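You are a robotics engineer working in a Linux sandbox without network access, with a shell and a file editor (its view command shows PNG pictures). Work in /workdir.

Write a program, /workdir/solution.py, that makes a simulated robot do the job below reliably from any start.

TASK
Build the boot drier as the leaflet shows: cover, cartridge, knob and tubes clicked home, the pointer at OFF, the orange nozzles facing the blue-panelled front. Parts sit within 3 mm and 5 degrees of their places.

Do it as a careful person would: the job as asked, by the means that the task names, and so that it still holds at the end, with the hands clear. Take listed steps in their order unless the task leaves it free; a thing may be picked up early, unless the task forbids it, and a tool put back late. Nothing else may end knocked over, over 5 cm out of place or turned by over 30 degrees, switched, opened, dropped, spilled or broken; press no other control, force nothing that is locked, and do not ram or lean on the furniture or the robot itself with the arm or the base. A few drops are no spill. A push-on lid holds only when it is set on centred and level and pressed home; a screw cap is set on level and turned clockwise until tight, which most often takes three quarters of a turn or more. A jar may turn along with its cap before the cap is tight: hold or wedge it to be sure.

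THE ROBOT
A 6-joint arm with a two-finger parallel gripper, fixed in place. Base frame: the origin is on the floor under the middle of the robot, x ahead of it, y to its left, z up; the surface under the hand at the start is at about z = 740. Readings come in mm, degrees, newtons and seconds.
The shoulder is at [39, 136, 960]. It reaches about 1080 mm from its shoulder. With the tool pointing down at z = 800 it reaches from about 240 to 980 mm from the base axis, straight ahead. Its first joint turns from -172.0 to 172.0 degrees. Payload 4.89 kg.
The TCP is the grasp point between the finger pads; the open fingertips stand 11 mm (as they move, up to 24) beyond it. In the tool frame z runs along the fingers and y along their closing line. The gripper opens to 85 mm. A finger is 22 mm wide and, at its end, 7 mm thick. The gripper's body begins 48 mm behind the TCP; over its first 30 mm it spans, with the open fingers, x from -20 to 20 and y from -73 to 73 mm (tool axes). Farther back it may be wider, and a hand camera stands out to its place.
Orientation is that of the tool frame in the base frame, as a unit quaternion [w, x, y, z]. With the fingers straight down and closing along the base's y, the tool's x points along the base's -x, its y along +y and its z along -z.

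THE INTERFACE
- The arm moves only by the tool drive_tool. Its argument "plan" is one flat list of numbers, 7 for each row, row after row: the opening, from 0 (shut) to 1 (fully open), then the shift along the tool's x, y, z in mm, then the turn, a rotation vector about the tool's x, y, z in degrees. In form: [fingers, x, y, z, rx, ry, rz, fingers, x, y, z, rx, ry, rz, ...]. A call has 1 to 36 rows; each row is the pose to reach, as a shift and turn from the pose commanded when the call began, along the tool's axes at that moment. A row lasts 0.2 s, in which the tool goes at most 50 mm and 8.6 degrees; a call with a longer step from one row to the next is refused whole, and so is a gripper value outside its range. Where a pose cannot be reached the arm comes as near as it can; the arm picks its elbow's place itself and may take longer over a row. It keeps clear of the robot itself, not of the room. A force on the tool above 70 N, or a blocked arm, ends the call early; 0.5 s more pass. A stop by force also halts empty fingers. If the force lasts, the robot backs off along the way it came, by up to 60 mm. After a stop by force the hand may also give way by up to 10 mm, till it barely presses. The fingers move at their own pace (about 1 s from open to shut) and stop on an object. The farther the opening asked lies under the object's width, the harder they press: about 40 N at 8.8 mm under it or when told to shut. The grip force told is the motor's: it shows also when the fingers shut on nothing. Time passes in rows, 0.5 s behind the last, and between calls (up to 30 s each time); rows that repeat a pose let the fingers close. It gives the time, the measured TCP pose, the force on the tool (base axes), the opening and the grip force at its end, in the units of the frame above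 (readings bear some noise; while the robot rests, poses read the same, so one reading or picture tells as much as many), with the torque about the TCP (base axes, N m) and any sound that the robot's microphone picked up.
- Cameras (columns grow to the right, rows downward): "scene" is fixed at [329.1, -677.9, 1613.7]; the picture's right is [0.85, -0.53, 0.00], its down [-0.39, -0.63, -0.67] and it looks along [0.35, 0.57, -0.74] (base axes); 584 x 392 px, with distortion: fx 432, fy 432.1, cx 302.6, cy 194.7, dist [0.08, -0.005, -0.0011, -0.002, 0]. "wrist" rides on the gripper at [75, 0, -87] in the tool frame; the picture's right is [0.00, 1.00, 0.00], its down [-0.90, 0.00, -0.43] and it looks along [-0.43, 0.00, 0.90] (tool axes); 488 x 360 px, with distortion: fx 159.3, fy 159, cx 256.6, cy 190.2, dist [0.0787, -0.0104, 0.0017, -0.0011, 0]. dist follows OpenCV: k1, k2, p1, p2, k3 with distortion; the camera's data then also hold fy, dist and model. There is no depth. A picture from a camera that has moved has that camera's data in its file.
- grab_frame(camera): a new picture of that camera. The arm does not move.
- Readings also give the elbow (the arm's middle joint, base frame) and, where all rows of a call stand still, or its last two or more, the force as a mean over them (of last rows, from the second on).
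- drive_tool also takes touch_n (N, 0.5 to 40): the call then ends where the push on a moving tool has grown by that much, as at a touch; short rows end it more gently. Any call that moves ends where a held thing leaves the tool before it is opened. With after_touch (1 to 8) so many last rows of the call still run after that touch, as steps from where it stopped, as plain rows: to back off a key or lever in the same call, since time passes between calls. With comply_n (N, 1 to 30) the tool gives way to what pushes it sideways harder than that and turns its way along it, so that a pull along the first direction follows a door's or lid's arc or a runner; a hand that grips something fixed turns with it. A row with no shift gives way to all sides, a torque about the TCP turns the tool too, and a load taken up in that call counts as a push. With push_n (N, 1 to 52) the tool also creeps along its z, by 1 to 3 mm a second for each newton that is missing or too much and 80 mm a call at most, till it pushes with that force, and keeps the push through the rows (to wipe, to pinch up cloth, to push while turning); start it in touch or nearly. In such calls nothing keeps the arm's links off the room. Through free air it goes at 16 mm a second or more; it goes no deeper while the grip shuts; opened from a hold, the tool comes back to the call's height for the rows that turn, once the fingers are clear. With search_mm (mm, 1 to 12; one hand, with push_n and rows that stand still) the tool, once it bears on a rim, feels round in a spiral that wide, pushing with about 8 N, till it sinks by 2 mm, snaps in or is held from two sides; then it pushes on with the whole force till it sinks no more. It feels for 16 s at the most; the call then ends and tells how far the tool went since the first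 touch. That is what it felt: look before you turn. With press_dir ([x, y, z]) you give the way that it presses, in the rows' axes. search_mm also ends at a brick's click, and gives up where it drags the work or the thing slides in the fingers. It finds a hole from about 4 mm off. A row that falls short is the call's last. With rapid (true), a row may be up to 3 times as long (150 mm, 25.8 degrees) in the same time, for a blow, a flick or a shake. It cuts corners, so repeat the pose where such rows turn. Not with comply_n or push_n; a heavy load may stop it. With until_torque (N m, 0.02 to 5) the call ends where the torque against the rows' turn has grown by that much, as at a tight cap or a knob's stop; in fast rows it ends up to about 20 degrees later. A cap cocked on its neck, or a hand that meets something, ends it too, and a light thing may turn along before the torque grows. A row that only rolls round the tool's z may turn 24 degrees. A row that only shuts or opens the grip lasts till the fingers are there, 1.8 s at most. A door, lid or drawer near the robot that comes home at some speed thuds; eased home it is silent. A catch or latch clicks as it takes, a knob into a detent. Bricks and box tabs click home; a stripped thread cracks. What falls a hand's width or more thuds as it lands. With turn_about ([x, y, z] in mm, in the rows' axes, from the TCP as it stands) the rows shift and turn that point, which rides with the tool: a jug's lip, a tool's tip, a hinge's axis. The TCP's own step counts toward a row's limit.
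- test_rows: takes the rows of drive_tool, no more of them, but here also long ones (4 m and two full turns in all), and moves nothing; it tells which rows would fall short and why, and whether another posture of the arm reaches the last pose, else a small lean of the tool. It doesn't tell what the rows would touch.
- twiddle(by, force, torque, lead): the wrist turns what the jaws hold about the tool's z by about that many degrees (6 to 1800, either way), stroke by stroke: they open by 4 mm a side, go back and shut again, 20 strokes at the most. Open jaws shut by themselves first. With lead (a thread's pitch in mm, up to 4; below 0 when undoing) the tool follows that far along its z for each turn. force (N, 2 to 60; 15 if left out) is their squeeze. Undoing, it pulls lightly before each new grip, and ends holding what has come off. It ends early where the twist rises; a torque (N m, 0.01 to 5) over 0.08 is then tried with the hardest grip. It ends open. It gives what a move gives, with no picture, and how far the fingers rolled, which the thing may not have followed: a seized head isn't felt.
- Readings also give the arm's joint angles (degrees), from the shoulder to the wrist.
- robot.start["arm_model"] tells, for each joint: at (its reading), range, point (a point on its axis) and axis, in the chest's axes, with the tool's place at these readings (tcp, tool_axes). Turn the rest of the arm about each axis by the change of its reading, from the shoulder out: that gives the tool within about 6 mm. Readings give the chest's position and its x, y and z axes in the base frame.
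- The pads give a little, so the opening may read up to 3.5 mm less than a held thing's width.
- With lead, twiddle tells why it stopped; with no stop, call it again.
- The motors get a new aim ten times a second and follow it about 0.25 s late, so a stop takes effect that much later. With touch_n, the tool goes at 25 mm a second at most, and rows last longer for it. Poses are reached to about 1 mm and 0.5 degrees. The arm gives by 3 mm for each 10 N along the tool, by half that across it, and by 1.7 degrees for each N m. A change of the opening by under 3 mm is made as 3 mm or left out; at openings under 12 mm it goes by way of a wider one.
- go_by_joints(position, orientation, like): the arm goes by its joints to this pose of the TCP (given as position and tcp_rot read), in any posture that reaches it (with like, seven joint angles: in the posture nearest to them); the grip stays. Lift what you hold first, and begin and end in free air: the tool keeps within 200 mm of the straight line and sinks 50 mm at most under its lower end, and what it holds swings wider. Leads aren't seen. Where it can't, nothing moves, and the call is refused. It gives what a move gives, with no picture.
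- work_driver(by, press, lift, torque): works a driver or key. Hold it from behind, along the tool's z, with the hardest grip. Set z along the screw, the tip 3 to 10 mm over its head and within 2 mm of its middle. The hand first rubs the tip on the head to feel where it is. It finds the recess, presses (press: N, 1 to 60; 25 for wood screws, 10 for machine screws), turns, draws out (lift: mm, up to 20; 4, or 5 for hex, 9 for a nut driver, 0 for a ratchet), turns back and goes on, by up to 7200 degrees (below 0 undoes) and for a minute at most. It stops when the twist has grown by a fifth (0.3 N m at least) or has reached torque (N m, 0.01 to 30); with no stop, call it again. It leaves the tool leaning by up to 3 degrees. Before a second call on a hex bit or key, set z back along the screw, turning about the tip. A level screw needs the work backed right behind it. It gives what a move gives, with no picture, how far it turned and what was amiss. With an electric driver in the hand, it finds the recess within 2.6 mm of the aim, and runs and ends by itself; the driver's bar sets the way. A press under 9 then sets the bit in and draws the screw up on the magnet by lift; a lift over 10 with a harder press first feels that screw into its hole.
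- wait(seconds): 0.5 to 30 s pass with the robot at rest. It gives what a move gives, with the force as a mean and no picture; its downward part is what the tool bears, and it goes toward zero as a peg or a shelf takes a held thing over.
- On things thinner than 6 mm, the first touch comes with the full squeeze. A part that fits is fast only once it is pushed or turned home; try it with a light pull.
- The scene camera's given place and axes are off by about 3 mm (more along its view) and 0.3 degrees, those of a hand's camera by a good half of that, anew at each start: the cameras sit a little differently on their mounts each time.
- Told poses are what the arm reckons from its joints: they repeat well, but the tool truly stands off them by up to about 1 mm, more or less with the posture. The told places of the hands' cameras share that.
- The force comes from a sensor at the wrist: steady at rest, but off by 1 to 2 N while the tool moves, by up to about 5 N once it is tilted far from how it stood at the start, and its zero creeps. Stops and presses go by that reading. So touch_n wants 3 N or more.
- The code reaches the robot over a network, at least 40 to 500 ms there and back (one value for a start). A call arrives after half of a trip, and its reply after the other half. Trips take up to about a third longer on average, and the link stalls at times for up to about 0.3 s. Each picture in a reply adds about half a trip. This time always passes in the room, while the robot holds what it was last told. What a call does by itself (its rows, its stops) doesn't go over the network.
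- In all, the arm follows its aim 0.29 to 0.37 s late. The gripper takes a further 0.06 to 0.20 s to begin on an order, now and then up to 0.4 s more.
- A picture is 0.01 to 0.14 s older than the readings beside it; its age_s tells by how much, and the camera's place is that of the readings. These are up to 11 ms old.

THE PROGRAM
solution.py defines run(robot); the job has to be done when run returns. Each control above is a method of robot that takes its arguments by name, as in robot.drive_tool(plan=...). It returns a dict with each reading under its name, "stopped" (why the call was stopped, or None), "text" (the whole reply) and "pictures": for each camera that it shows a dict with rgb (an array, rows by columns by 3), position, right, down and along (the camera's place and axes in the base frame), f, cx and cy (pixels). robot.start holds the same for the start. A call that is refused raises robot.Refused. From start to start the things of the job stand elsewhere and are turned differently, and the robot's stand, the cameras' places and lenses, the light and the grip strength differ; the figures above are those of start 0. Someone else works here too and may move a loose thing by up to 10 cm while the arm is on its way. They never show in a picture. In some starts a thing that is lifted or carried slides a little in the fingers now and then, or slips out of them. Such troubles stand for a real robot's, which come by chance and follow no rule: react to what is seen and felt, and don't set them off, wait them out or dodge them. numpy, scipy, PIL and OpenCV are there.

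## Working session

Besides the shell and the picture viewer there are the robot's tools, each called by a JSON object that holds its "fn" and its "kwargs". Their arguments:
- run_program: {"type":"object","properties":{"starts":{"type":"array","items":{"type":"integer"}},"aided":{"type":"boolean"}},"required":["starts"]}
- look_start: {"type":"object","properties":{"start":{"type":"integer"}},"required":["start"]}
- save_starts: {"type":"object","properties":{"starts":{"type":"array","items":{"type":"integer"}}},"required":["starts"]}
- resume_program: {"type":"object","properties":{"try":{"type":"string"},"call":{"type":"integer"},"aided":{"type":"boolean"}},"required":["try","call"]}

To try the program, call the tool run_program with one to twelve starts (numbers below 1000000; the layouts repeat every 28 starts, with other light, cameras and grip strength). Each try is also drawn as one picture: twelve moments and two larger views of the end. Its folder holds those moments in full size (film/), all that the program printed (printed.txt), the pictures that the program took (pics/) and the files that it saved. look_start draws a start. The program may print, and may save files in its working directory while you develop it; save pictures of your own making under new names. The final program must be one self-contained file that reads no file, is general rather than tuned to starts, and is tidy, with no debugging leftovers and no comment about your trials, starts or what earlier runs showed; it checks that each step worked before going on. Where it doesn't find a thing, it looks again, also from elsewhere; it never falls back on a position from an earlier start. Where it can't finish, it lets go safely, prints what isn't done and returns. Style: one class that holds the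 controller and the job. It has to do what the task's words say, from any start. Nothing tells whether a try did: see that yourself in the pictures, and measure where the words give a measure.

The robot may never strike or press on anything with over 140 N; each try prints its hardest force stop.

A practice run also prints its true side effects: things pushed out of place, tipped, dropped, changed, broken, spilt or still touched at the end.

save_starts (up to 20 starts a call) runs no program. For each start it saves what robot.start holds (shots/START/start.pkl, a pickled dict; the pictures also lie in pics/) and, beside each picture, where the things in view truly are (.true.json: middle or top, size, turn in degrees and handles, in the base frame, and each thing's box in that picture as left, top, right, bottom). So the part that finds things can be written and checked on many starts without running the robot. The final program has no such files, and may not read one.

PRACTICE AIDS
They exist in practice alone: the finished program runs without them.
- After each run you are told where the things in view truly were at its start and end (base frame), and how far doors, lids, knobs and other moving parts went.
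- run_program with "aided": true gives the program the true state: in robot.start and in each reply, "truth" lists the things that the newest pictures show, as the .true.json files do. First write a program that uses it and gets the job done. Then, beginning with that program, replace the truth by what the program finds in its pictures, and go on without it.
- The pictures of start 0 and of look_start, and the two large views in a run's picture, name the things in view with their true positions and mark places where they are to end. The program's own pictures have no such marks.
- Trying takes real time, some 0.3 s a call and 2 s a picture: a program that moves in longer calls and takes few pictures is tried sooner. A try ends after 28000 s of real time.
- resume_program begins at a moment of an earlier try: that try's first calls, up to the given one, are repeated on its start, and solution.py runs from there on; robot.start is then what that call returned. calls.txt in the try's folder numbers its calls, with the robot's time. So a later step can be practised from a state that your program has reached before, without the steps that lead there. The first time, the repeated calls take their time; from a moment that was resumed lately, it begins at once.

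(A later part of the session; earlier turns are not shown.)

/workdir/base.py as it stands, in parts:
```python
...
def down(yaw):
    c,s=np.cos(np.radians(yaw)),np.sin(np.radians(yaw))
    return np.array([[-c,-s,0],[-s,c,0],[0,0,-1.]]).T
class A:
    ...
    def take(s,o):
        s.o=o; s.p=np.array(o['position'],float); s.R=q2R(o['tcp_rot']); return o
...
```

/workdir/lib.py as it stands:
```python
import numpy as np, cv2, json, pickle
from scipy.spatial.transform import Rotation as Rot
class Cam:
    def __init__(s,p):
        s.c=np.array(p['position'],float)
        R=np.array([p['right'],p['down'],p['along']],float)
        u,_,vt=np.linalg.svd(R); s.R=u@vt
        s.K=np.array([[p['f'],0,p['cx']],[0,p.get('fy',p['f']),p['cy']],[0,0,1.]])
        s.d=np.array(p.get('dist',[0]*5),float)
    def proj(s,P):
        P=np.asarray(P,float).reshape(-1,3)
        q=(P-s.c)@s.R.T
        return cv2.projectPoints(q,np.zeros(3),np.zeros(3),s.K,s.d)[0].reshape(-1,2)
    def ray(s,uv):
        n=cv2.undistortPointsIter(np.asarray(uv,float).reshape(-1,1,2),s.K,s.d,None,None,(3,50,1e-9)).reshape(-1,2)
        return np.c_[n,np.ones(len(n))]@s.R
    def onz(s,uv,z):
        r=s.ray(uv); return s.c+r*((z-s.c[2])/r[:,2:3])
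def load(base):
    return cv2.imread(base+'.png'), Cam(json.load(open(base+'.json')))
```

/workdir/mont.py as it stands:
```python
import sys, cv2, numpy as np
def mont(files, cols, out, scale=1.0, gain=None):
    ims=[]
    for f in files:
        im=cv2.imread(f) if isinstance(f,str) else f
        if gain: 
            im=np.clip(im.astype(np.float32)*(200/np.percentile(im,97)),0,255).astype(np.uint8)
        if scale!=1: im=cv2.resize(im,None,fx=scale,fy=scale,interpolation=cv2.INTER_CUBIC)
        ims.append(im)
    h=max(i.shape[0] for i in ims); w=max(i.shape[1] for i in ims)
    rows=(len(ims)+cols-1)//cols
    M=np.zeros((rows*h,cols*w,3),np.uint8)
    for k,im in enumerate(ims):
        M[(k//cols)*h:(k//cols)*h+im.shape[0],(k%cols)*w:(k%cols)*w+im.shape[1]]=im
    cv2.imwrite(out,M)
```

View /workdir/tmp/m.png

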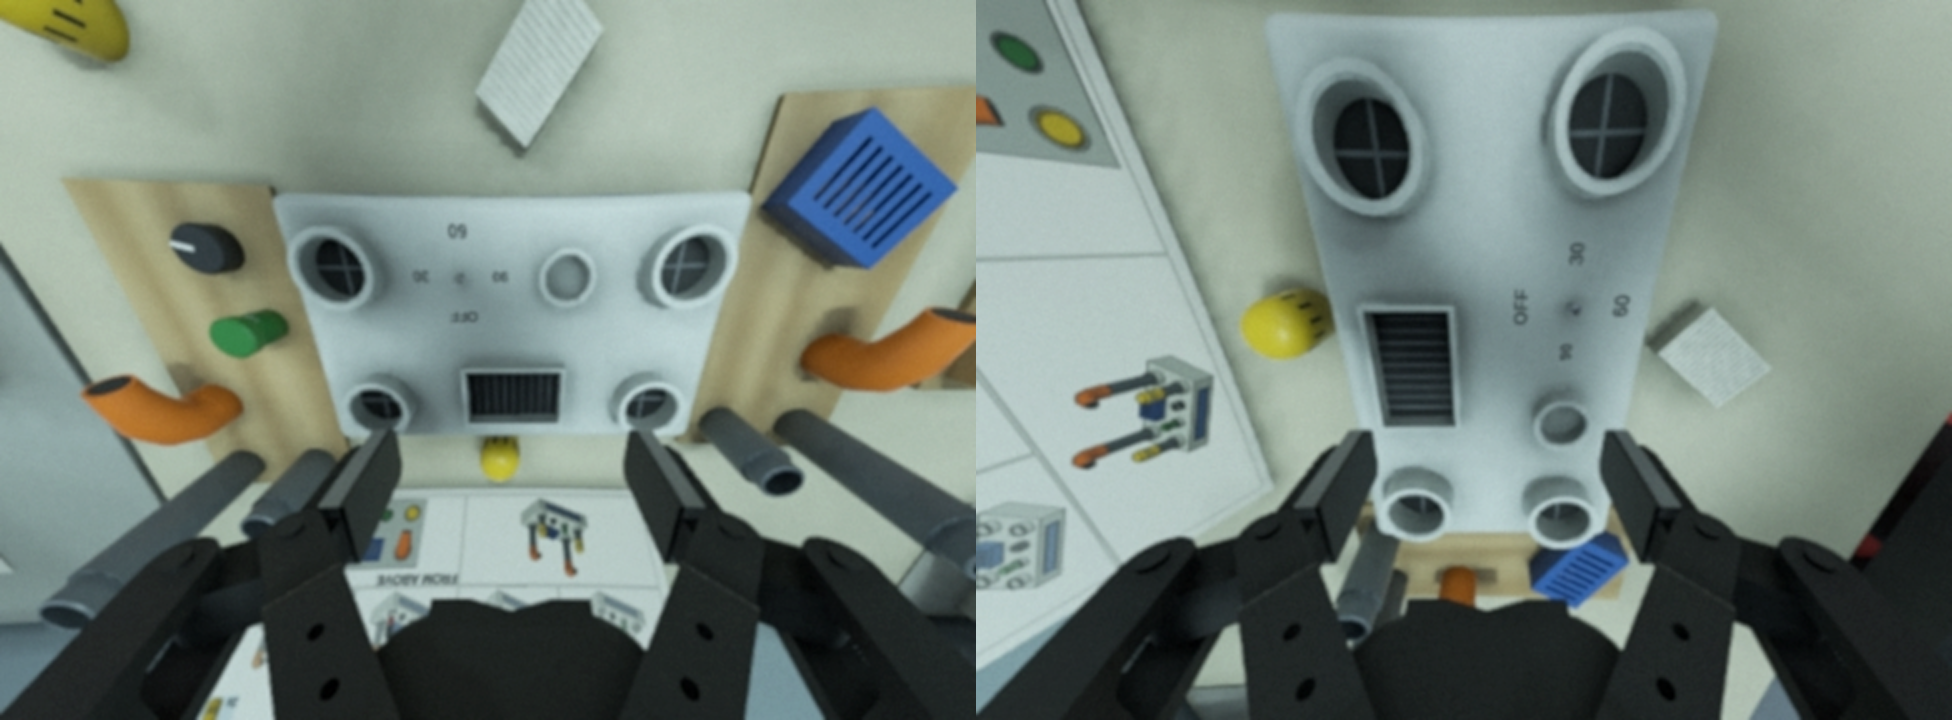

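View /workdir/tmp/m2.png

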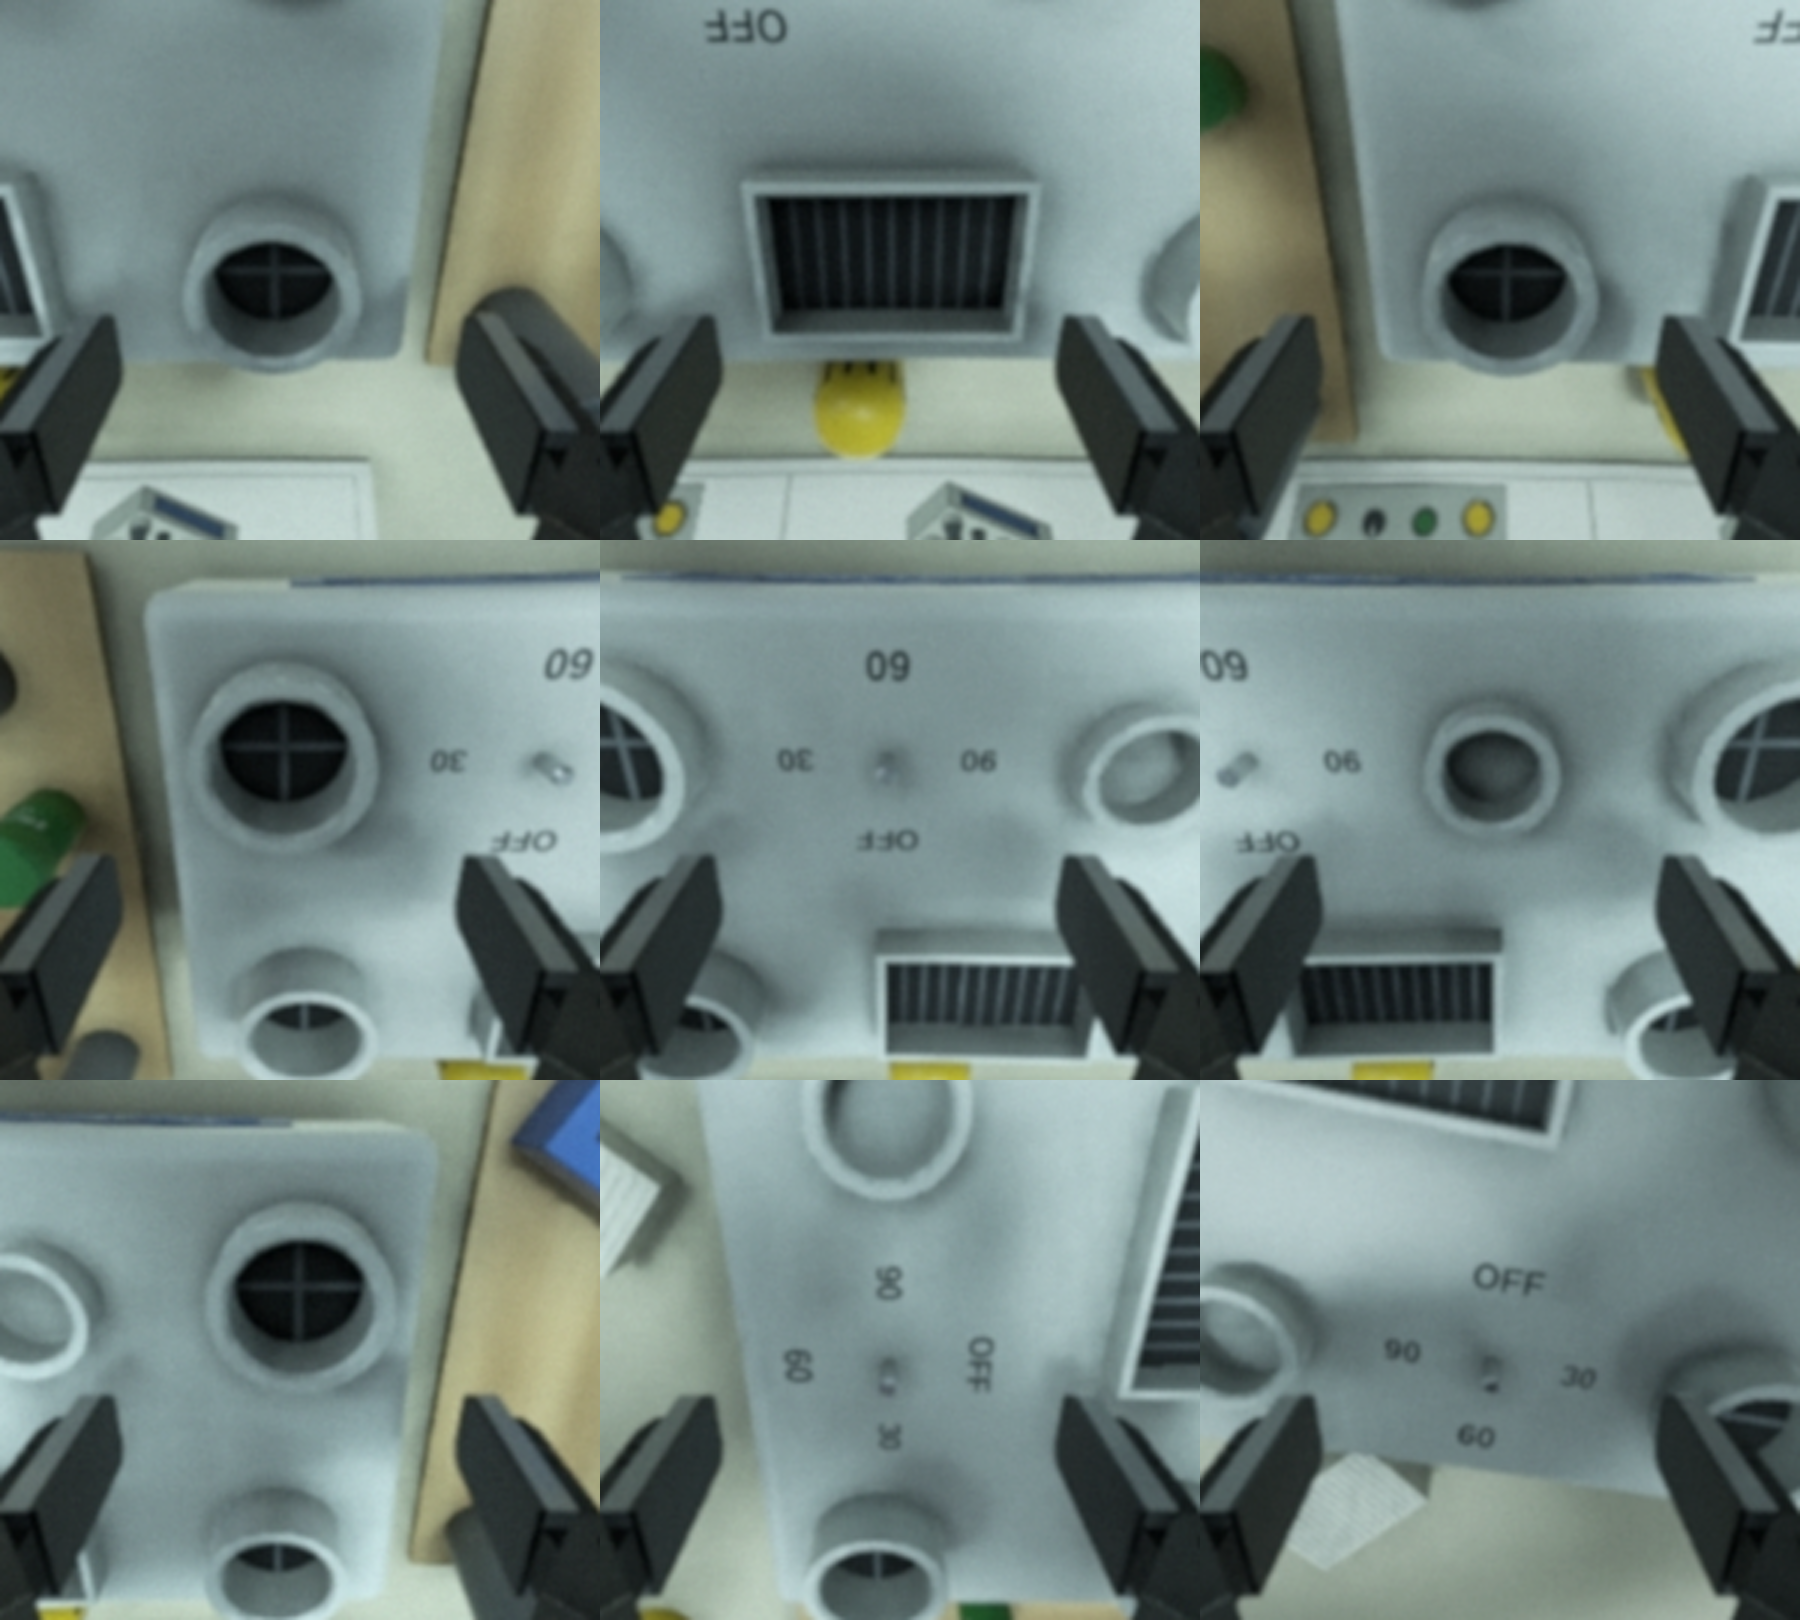

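```bash
cd /workdir && python3 -c "
from lib import *
import glob
from mont import mont
fs=sorted(glob.glob('runs/005_start18/pics/*wrist.png'))[1:]
ims=[cv2.imread(f) for f in fs]
mont([i[110:290,130:390] for i in ims[12:15]],3,'tmp/m2.png',scale=2.5,gain=1)
"
```

```text
(no output)
```

View /workdir/tmp/m2.png

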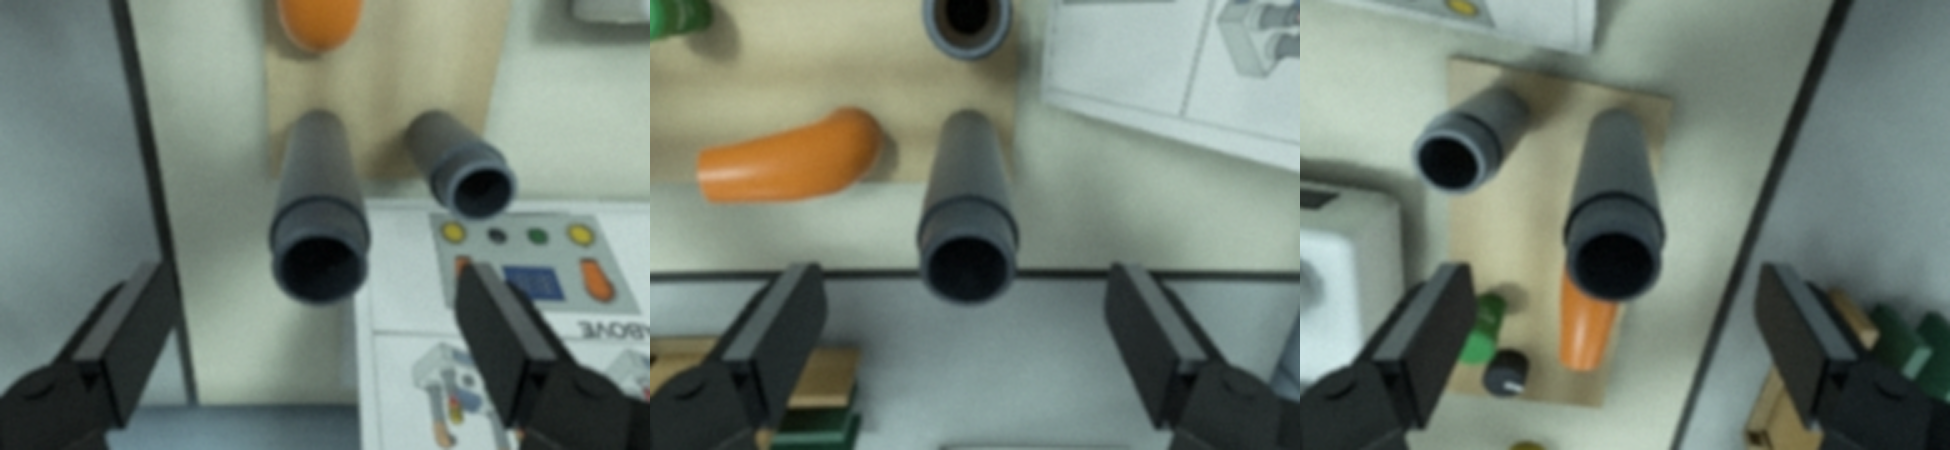

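```bash
cd /workdir
cat base.py > solution.py && cat >> solution.py <<'E'
def ik(p,R):
    W=np.array(p)-242*R[:,2]-[60,0,960]
    j1=np.arctan2(W[1],W[0])-np.arcsin(134/np.hypot(W[0],W[1]))
    M=Rot.from_euler('z',-j1).as_matrix()@R@down(0).T
    a,b,c=Rot.from_matrix(M).as_euler('YXZ')
    u=W[0]*np.cos(j1)+W[1]*np.sin(j1)-100*np.cos(a); z=W[2]+100*np.sin(a)
    j4=np.arccos((u*u+z*z-425**2-392**2)/(2*425*392))
    j2=np.arctan2(u,z)-np.arctan2(392*np.sin(j4),425+392*np.cos(j4))
    return np.degrees([j1,j2,0,j4,j2+j4-a,np.pi/2-b,-c]).round(1)
def run(robot):
    a=A(robot)
    P=a.p.copy(); R=a.R.copy()
    def go(p,Rn,g=1.0,step=45,hold=0,**kw):
        nonlocal P,R
        d=R.T@(np.array(p,float)-P); rv=Rot.from_matrix(R.T@Rn).as_rotvec(degrees=True)
        n=max(1,int(np.ceil(max(np.linalg.norm(d)/step,np.linalg.norm(rv)/8))))
        plan=[]
        for k in list(range(1,n+1))+[n]*hold: plan+=[g,*(d*k/n),*(rv*k/n)]
        o=a.take(robot.drive_tool(plan=[float(x) for x in plan],**kw))
        P=np.array(p,float); R=Rn
        print(n,o['time'],o['stopped'],'err',(a.p-P).round(1),Rot.from_matrix(a.R@R.T).as_rotvec(degrees=True).round(2),o['wrist_force'],o['width'])
        return o
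    go([400,-300,1000],down(0))
    go(P,R); go(P,R); 
    go(P+[0.3,0,0],R); go(P+[0.3,0,0],R); go(P+[0.3,0,0],R);go(P+[0,0.5,0],R);go(P+[0,0,-1],R);go(P+[0,0,-1],R)
    go([600,-100,1100],down(-60),hold=2)
    go([500,-400,1000],Rot.from_euler('xy',[20,-30],degrees=True).as_matrix()@down(-90)); print(ik(a.p,a.R),a.o['joint angles'])
    go(P+[0,0,-5],R);go(P+[0,0,-5],R)
    go([400,-350,900],down(0),hold=2); print(ik(a.p,a.R),a.o['joint angles'])
    go([400,-350,790],down(0),step=20)
    for g in (1.0,0.7,0.45,0.0):
        go([400,-350,775],down(0),g=g,hold=4)
        o=go([400,-350,740],down(0),g=g,step=2,touch_n=4); print(o['text'] if g==1 else '',o['position'])
        P=a.p.copy(); R=a.R.copy()
        o=a.take(robot.wait(seconds=0.5)); print(o['position'],o['wrist_force'])
        go(P+[0,0,10],R,g=g)
        robot.grab_frame(camera='wrist')
    go([400,-350,900],down(0))
E
```

```text
(no output)
```

{"fn": "run_program", "kwargs": {"starts": [18]}}

```text
start 18: the program ran to its end; ended at 65 s after 36 calls; force stops 0; side effects: none; picture: runs/006_start18/film.png
truly, at the start (base frame, mm): blower unit middle [566.0, -250.0, 783.0], turned -90.0 degrees; orange boot nozzle middle [585.0, 37.0, 788.0], turned -91.0 degrees; orange boot nozzle middle [633.0, -539.0, 788.0], turned -90.0 degrees; yellow glove cap middle [703.0, -264.0, 767.0], turned 103.0 degrees; yellow glove cap middle [380.0, -510.0, 767.0], turned 143.0 degrees; air filter middle [400.0, -234.0, 751.0], turned 140.0 degrees; long tube middle [677.0, 35.0, 822.0], turned -91.0 degrees; long tube middle [725.0, -539.0, 822.0], turned -90.0 degrees; short tube middle [676.0, -39.0, 792.0], turned -91.0 degrees; short tube middle [725.0, -465.0, 792.0],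 turned -90.0 degrees; blue filter cover middle [478.0, -9.0, 762.0], turned 58.0 degrees; green scent cartridge middle [570.0, -465.0, 771.0], turned -90.0 degrees; timer knob middle [509.0, -484.0, 758.0], turned 166.0 degrees; cover board middle [562.0, 0.0, 752.0], turned -91.0 degrees; blue side brush middle [550.0, 171.0, 773.0], turned -90.0 degrees; side brush board middle [550.0, 215.0, 755.0], turned -90.0 degrees
truly, at the end (base frame, mm): blower unit middle [566.0, -250.0, 783.0], turned -90.0 degrees; orange boot nozzle middle [585.0, 37.0, 788.0], turned -91.0 degrees; orange boot nozzle middle [633.0, -539.0, 788.0], turned -90.0 degrees; yellow glove cap middle [703.0, -264.0, 767.0], turned 103.0 degrees; yellow glove cap middle [380.0, -510.0, 767.0], turned 143.0 degrees; air filter middle [400.0, -234.0, 751.0], turned 140.0 degrees; long tube middle [677.0, 35.0, 822.0], turned -91.0 degrees; long tube middle [725.0, -539.0, 822.0], turned -90.0 degrees; short tube middle [676.0, -39.0, 792.0], turned -91.0 degrees; short tube middle [725.0, -465.0, 792.0], turned -90.0 degrees; blue filter cover middle [478.0, -9.0, 762.0], turned 58.0 degrees; green scent cartridge middle [570.0, -465.0, 771.0], turned -90.0 degrees; timer knob middle [509.0, -484.0, 758.0], turned 166.0 degrees; filter board middle [610.0, -502.0, 752.0], turned -90.0 degrees; handle board middle [510.0, -730.0, 813.0], turned 0.0 degrees; cover board middle [562.0, 0.0, 752.0], turned -91.0 degrees
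  90.  -61.7] [-61.8, 7.9, 0.0, 119.6, 127.4, 90.1, -61.8]
6 28.1 None err [-0.7 -0.4 -0.1] [ 0.11  0.11 -0.11] [-0.1, 0.1, 0.0] 85.2
1 30.2 None err [-0.8 -0.3 -0.1] [ 0.11  0.11 -0.11] [0.8, 0.6, 0.1] 85.2
18 34.2 stopped in row 15: the force on the tool changed by as much as was asked; the commanded pose now lies on the row's line, as far along as the tool got err [-0.5 -0.9 11.3] [ 0.    0.11 -0.11] [1.1, 0.0, 1.9] 85.2
time: 34.2
position: [399.5, -350.9, 751.3]
tcp_rot: [-0.001, 0.001, 1.0, 0.0]
wrist_force: [1.1, 0.0, 1.9]
wrist_torque: [0.05, 0.16, 0.01]
width: 85.2
gripper_force: 0.3
joint angles: [-61.8, 26.3, 0.0, 126.1, 152.4, 90.1, -61.8]
elbow: [155.1, -162.9, 1341.1]
joints allow a turn about the tool's z of: [230.0, -110.0]
chest position: [0.0, -0.2, 960.1]
chest axes: [[1.0, 0.0, 0.0], [0.0, 1.0, 0.0], [0.0, 0.0, 1.0]]
stopped in row 15: the force on the tool changed by as much as was asked; the commanded pose now lies on the row's line, as far along as the tool got [399.5, -350.9, 751.3]
[400.0, -349.9, 751.2] [0.7, -0.3, 0.5]
1 37.0 None err [ 0.3  0.9 -0.4] [ 0.11 -0.   -0.  ] [-0.4, 0.1, 0.1] 85.2
1 39.9 None err [ 0.6  1.  -0.5] [ 0.11  0.11 -0.11] [-0.3, -0.1, -0.2] 59.2
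18 43.0 stopped in row 10: the force on the tool changed by as much as was asked; the commanded pose now lies on the row's line, as far along as the tool got err [ 0.3  0.8 19.4] [ 0.11  0.11 -0.11] [0.4, -0.1, 1.5] 59.2
 [400.3, -349.2, 759.4]
[400.3, -349.2, 759.4] [0.5, -0.2, 1.0]
1 45.8 None err [ 0.1  0.2 -0.5] [0. 0. 0.] [0.4, 0.1, 0.0] 59.2
1 48.6 None err [0.  0.1 0.1] [-0.11 -0.23  0.23] [0.2, 0.0, -1.0] 38.4
18 51.2 stopped in row 9: the force on the tool changed by as much as was asked; the commanded pose now lies on the row's line, as far along as the tool got err [ 0.  -0.1 22.9] [ 0.   -0.11  0.23] [-0.2, -0.1, 1.2] 38.4
 [400.0, -350.1, 762.9]
[400.0, -350.2, 763.0] [-0.1, 0.3, 0.9]
1 54.0 None err [-0.1  0.   0.3] [-0.11 -0.11 -0.  ] [-0.3, 0.2, 0.1] 38.4
1 56.8 None err [-0.1  0.3  0.2] [-0.11 -0.23  0.23] [-0.4, 0.1, 0.5] 0.0
18 59.4 stopped in row 8: the force on the tool changed by as much as was asked; the commanded pose now lies on the row's line, as far along as the tool got err [ 0.  -0.1 24.1] [-0.11 -0.11  0.23] [0.8, 0.5, 1.1] 0.0
 [400.0, -350.1, 764.1]
[400.0, -350.1, 764.2] [0.8, 0.3, 0.8]
1 62.2 None err [-0.4  0.1  0. ] [ 0.   -0.11  0.  ] [0.4, 0.7, -0.1] 0.0
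3 64.6 None err [-0.3  0.2  0.2] [ 0.23  0.11 -0.23] [0.4, -0.1, 0.6] 83.2
```

```bash
cd /workdir && head -16 runs/006_start18/printed.txt; tail -12 runs/006_start18/calls.txt
```

```text
6 2.1 None err [-0.8  0.1 -0.1] [ 0.   -0.11  0.23] [-0.3, -0.5, 0.4] 85.2
1 3.5 None err [-0.7  0.3 -0.1] [-0.11  0.    0.23] [-0.3, 0.2, 0.5] 85.2
1 4.8 None err [-0.7  0.3 -0.2] [-0.11  0.    0.23] [-0.1, 0.0, 0.5] 85.2
1 6.2 None err [-0.4 -0.4 -0.1] [-0.11  0.    0.23] [0.1, 0.1, 0.2] 85.2
1 7.7 None err [-0.7 -0.4 -0.1] [-0.11  0.    0.23] [0.2, 0.0, 0.3] 85.2
1 9.1 None err [-1.  -0.4 -0.1] [-0.11  0.    0.23] [0.1, 0.2, 0.1] 85.2
1 10.4 None err [-0.2  0.  -0.2] [-0.11  0.    0.23] [0.2, -0.5, 0.6] 85.2
1 11.8 None err [-0.1  0.  -0.2] [-0.11  0.    0.23] [0.3, 0.0, 0.4] 85.2
1 13.1 None err [-0.   0.  -0.2] [-0.11  0.    0.23] [0.0, 0.1, 0.2] 85.2
8 16.3 None err [-0.6 -0.1  0.2] [ 0.02  0.26 -0.  ] [-0.2, -0.3, 0.2] 85.2
8 19.1 None err [-0.2 -0.6  0.4] [-0.11  0.04  0.01] [0.1, 0.5, 0.0] 85.2
[-69.3  14.8   0.   98.4 102.7  56.   12.1] [-69.2, 14.8, 0.0, 98.5, 102.7, 56.0, 12.0]
1 20.4 None err [-0.3 -0.5  0.6] [-0.19  0.11  0.01] [-0.1, 1.1, 0.4] 85.2
1 21.8 None err [-0.1  0.   0.1] [-0.19  0.11  0.01] [0.1, 1.1, 0.7] 85.2
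12 25.8 None err [-0.9 -0.2  0.1] [ 0.11  0.11 -0.11] [1.3, -0.1, 0.5] 85.2
[-61.9   7.9   0.  119.6 127.3  90.  -61.7] [-61.8, 7.9, 0.0, 119.6, 127.4, 90.1, -61.8]
25 46.3 s grab_frame
26 48.6 s drive_tool
27 51.2 s drive_tool
28 52.6 s wait
29 54.0 s drive_tool
30 54.5 s grab_frame
31 56.8 s drive_tool
32 59.4 s drive_tool
33 60.8 s wait
34 62.2 s drive_tool
35 62.6 s grab_frame
36 64.6 s drive_tool
```

```bash
cd /workdir
cat > base.py <<'E'
import numpy as np, cv2, json, pickle
from scipy.spatial.transform import Rotation as Rot
CAMP=np.array([75,0,-87.]); CAMR=np.array([[0,1,0],[-0.902,0,-0.431],[-0.431,0,0.902]])
def q2R(q): return Rot.from_quat([q[1],q[2],q[3],q[0]]).as_matrix()
def Rz(a): return Rot.from_euler('z',a,degrees=True).as_matrix()
def Ry(a): return Rot.from_euler('y',a,degrees=True).as_matrix()
def down(yaw,lean=0):
    return Rz(yaw)@np.diag([-1.,1,-1])@Ry(lean)
def ik(p,R):
    W=np.array(p)-242*R[:,2]-[60,0,960]
    j1=np.arctan2(W[1],W[0])-np.arcsin(134/np.hypot(W[0],W[1]))
    M=Rot.from_euler('z',-j1).as_matrix()@R@down(0).T
    a,b,c=Rot.from_matrix(M).as_euler('YXZ')
    u=W[0]*np.cos(j1)+W[1]*np.sin(j1)-100*np.cos(a); z=W[2]+100*np.sin(a)
    cs=(u*u+z*z-425**2-392**2)/(2*425*392)
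    if cs>0.98: return None
    j4=np.arccos(cs)
    j2=np.arctan2(u,z)-np.arctan2(392*np.sin(j4),425+392*np.cos(j4))
    return np.degrees([j1,j2,j4,a,b,c])
def wristR(j): return Rz(j[0])@Rot.from_euler('YXZ',j[3:],degrees=True).as_matrix()@down(0)
class A:
    def __init__(s,robot):
        s.r=robot; s.take(robot.start); s.g=min(1,s.o['width']/85); s.sync()
    def sync(s): s.P=s.p.copy(); s.C=s.R.copy()
    def take(s,o):
        s.o=o; s.p=np.array(o['position'],float); s.R=q2R(o['tcp_rot']); return o
    def move(s,p,R=None,g=None,step=45,ang=8,hold=0,**kw):
        R=s.C if R is None else R; p=np.array(p,float)
        if g is not None: s.g=g
        j0=ik(s.P,s.C); j1=ik(p,R)
        assert j1 is not None and abs(j1[5])<174,('unreachable',p,j1)
        n=max(1,int(np.ceil(max(np.linalg.norm(p-s.P)/step,(np.linalg.norm((j1-j0)[3:5])+abs((j1-j0)[0]+(j1-j0)[5]))/ang))))
        poses=[(s.P+(p-s.P)*k/n,wristR(j0+(j1-j0)*k/n)) for k in range(1,n+1)]+[(p,R)]*hold
        while poses:
            ch=poses[:20] if n>20 and kw.get('touch_n') is None else poses[:36]; poses=poses[len(ch):]
            plan=[]
            for q,Q in ch: plan+=[s.g,*(s.C.T@(q-s.P)),*Rot.from_matrix(s.C.T@Q).as_rotvec(degrees=True)]
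            o=s.take(s.r.drive_tool(plan=[float(x) for x in plan],**kw))
            if o['stopped'] or 'push_n' in kw: s.sync(); return o
            s.P,s.C=ch[-1]
        return o
    def lookat(s,tgt,az,el,dist,flip=False):
        a=np.array([np.cos(np.radians(az))*np.cos(np.radians(el)),np.sin(np.radians(az))*np.cos(np.radians(el)),-np.sin(np.radians(el))])
        h=np.array([np.cos(np.radians(az)),np.sin(np.radians(az)),0])
        dn=h*np.sin(np.radians(el))+np.array([0,0,np.cos(np.radians(el))])
        if flip: dn=-dn
        Rc=np.array([np.cross(dn,a),dn,a])
        u,_,vt=np.linalg.svd(Rc.T@CAMR); R=u@vt
        return np.array(tgt)-a*dist-R@CAMP,R
    def snap(s,cam='wrist'):
        return s.r.grab_frame(camera=cam)
    def truth(s,name,o=None):
        t=(o or s.r.start)['truth']
        return [x for x in t if name in x['name']]
E
cat base.py > solution.py && cat >> solution.py <<'E'
def run(robot):
    a=A(robot)
    def view(t,az,el,d):
        p,R=a.lookat(t,az,el,d)
        j=ik(p,R)
        if j is None or abs(j[5])>173: print('skip',t,az); return
        if np.linalg.norm(p-a.P)>20:
            a.move([*a.P[:2],max(a.P[2],min(940,a.P[2]+60))]); a.move([*p[:2],max(p[2],min(940,p[2]+60))],R)
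        o=a.move(p,R); a.snap(); print(t,az,el,d,o['stopped'])
    a.move([450,-350,1000],down(-45))
    U=np.array([516,-500,806.])
    for az in (-44,46,-134,-200): view(U,az,65,220)
    for az in (-44,-134,46): view(U,az,40,230)
    ex=np.array([np.cos(np.radians(-134)),np.sin(np.radians(-134)),0]); ey=np.cross([0,0,1],ex)
    for x,y in ((35,-48),(-35,-48),(0,48),(110,-48),(-105,48)):
        view(U+x*ex+y*ey,-44,40,140); view(U+x*ex+y*ey,-134,55,150)
    view([376,-364,767],-100,25,140);view([376,-364,767],-10,30,140)
    view([307,-612,758],-90,30,135);view([307,-612,758],-45,65,140)
    view([354,-676,763],-57,50,140);view([354,-676,763],-150,50,140)
    view([296,-812,751],-60,45,150);view([296,-812,751],-150,45,150)
    view([628,-265,762],-45,35,150);view([628,-265,762],-135,40,150)
    view([741,-326,795],-135,20,150);view([741,-326,795],-45,35,150)
    view([806,-391,860],-135,15,160);view([753,-444,810],-45,30,160)
E
```

```text
(no output)
```

{"fn": "run_program", "kwargs": {"starts": [1], "aided": true}}

```text
start 1: the program ran to its end; ended at 178 s after 104 calls; force stops 0; side effects: none; picture: runs/007_start1/film.png
truly, at the start (base frame, mm): blower unit middle [516.0, -500.0, 783.0], turned -134.0 degrees; orange boot nozzle middle [741.0, -326.0, 788.0], turned -135.0 degrees; orange boot nozzle middle [349.0, -758.0, 788.0], turned -135.0 degrees; yellow glove cap middle [376.0, -364.0, 767.0], turned -41.0 degrees; yellow glove cap middle [196.0, -462.0, 767.0], turned 72.0 degrees; air filter middle [296.0, -812.0, 751.0], turned 111.0 degrees; long tube middle [806.0, -391.0, 822.0], turned -135.0 degrees; long tube middle [414.0, -823.0, 822.0], turned -135.0 degrees; short tube middle [753.0, -444.0, 792.0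], turned -135.0 degrees; short tube middle [467.0, -771.0, 792.0], turned -135.0 degrees; blue filter cover middle [628.0, -265.0, 762.0], turned -135.0 degrees; green scent cartridge middle [354.0, -676.0, 763.0], turned 33.0 degrees; timer knob middle [307.0, -612.0, 758.0], turned -135.0 degrees
truly, at the end (base frame, mm): blower unit middle [516.0, -500.0, 783.0], turned -134.0 degrees; orange boot nozzle middle [741.0, -326.0, 788.0], turned -135.0 degrees; orange boot nozzle middle [349.0, -758.0, 788.0], turned -135.0 degrees; yellow glove cap middle [376.0, -364.0, 767.0], turned -41.0 degrees; air filter middle [296.0, -812.0, 751.0], turned 111.0 degrees; long tube middle [806.0, -391.0, 822.0], turned -135.0 degrees; long tube middle [414.0, -823.0, 822.0], turned -135.0 degrees; short tube middle [753.0, -444.0, 792.0], turned -135.0 degrees; short tube middle [467.0, -771.0, 792.0], turned -135.0 degrees; blue filter cover middle [628.0, -265.0, 762.0], turned -135.0 degrees; green scent cartridge middle [354.0, -676.0, 763.0], turned 33.0 degrees; cover board middle [699.0, -336.0, 752.0], turned -135.0 degrees; leaflet middle [771.0, -667.0, 873.0], turned -137.0 degrees; blue side brush middle [793.0, -197.0, 773.0], turned -135.0 degrees; side brush board middle [824.0, -166.0, 755.0], turned -135.0 degrees; blue side brush middle [855.0, -135.0, 773.0], turned -135.0 degrees
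[ 516. -500.  806.] -44 65 220 None
[ 516. -500.  806.] 46 65 220 None
[ 516. -500.  806.] -134 65 220 None
[ 516. -500.  806.] -200 65 220 None
[ 516. -500.  806.] -44 40 230 None
[ 516. -500.  806.] -134 40 230 None
[ 516. -500.  806.] 46 40 230 None
[ 457.15864662 -491.83329123  806.        ] -44 40 140 None
[ 457.15864662 -491.83329123  806.        ] -134 55 150 None
[ 505.78473255 -441.47950521  806.        ] -44 40 140 None
[ 505.78473255 -441.47950521  806.        ] -134 55 150 None
[ 550.52831042 -533.34360178  806.        ] -44 40 140 None
[ 550.52831042 -533.34360178  806.        ] -134 55 150 None
[ 405.05926883 -545.78377626  806.        ] -44 40 140 None
[ 405.05926883 -545.78377626  806.        ] -134 55 150 None
[ 623.46743931 -457.81292275  806.        ] -44 40 140 None
[ 623.46743931 -457.81292275  806.        ] -134 55 150 None
[376, -364, 767] -100 25 140 None
[376, -364, 767] -10 30 140 None
[307, -612, 758] -90 30 135 None
[307, -612, 758] -45 65 140 None
[354, -676, 763] -57 50 140 None
[354, -676, 763] -150 50 140 None
[296, -812, 751] -60 45 150 None
[296, -812, 751] -150 45 150 None
[628, -265, 762] -45 35 150 None
[628, -265, 762] -135 40 150 None
[741, -326, 795] -135 20 150 None
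[741, -326, 795] -45 35 150 None
skip [806, -391, 860] -135
[753, -444, 810] -45 30 160 None
```

```bash
cd /workdir && python3 -c "
from lib import *
import glob
from mont import mont
fs=sorted(glob.glob('runs/007_start1/pics/*wrist.png'))[1:]
ims=[cv2.imread(f) for f in fs]
c=lambda i,r=50:cv2.rotate(ims[i][190-r:190+r,257-r:257+r],cv2.ROTATE_180)
mont([c(i) for i in [7,8,9,11,13,15]+list(range(17,29))],6,'tmp/m2.png',scale=3.3,gain=1)
"
```

```text
(no output)
```

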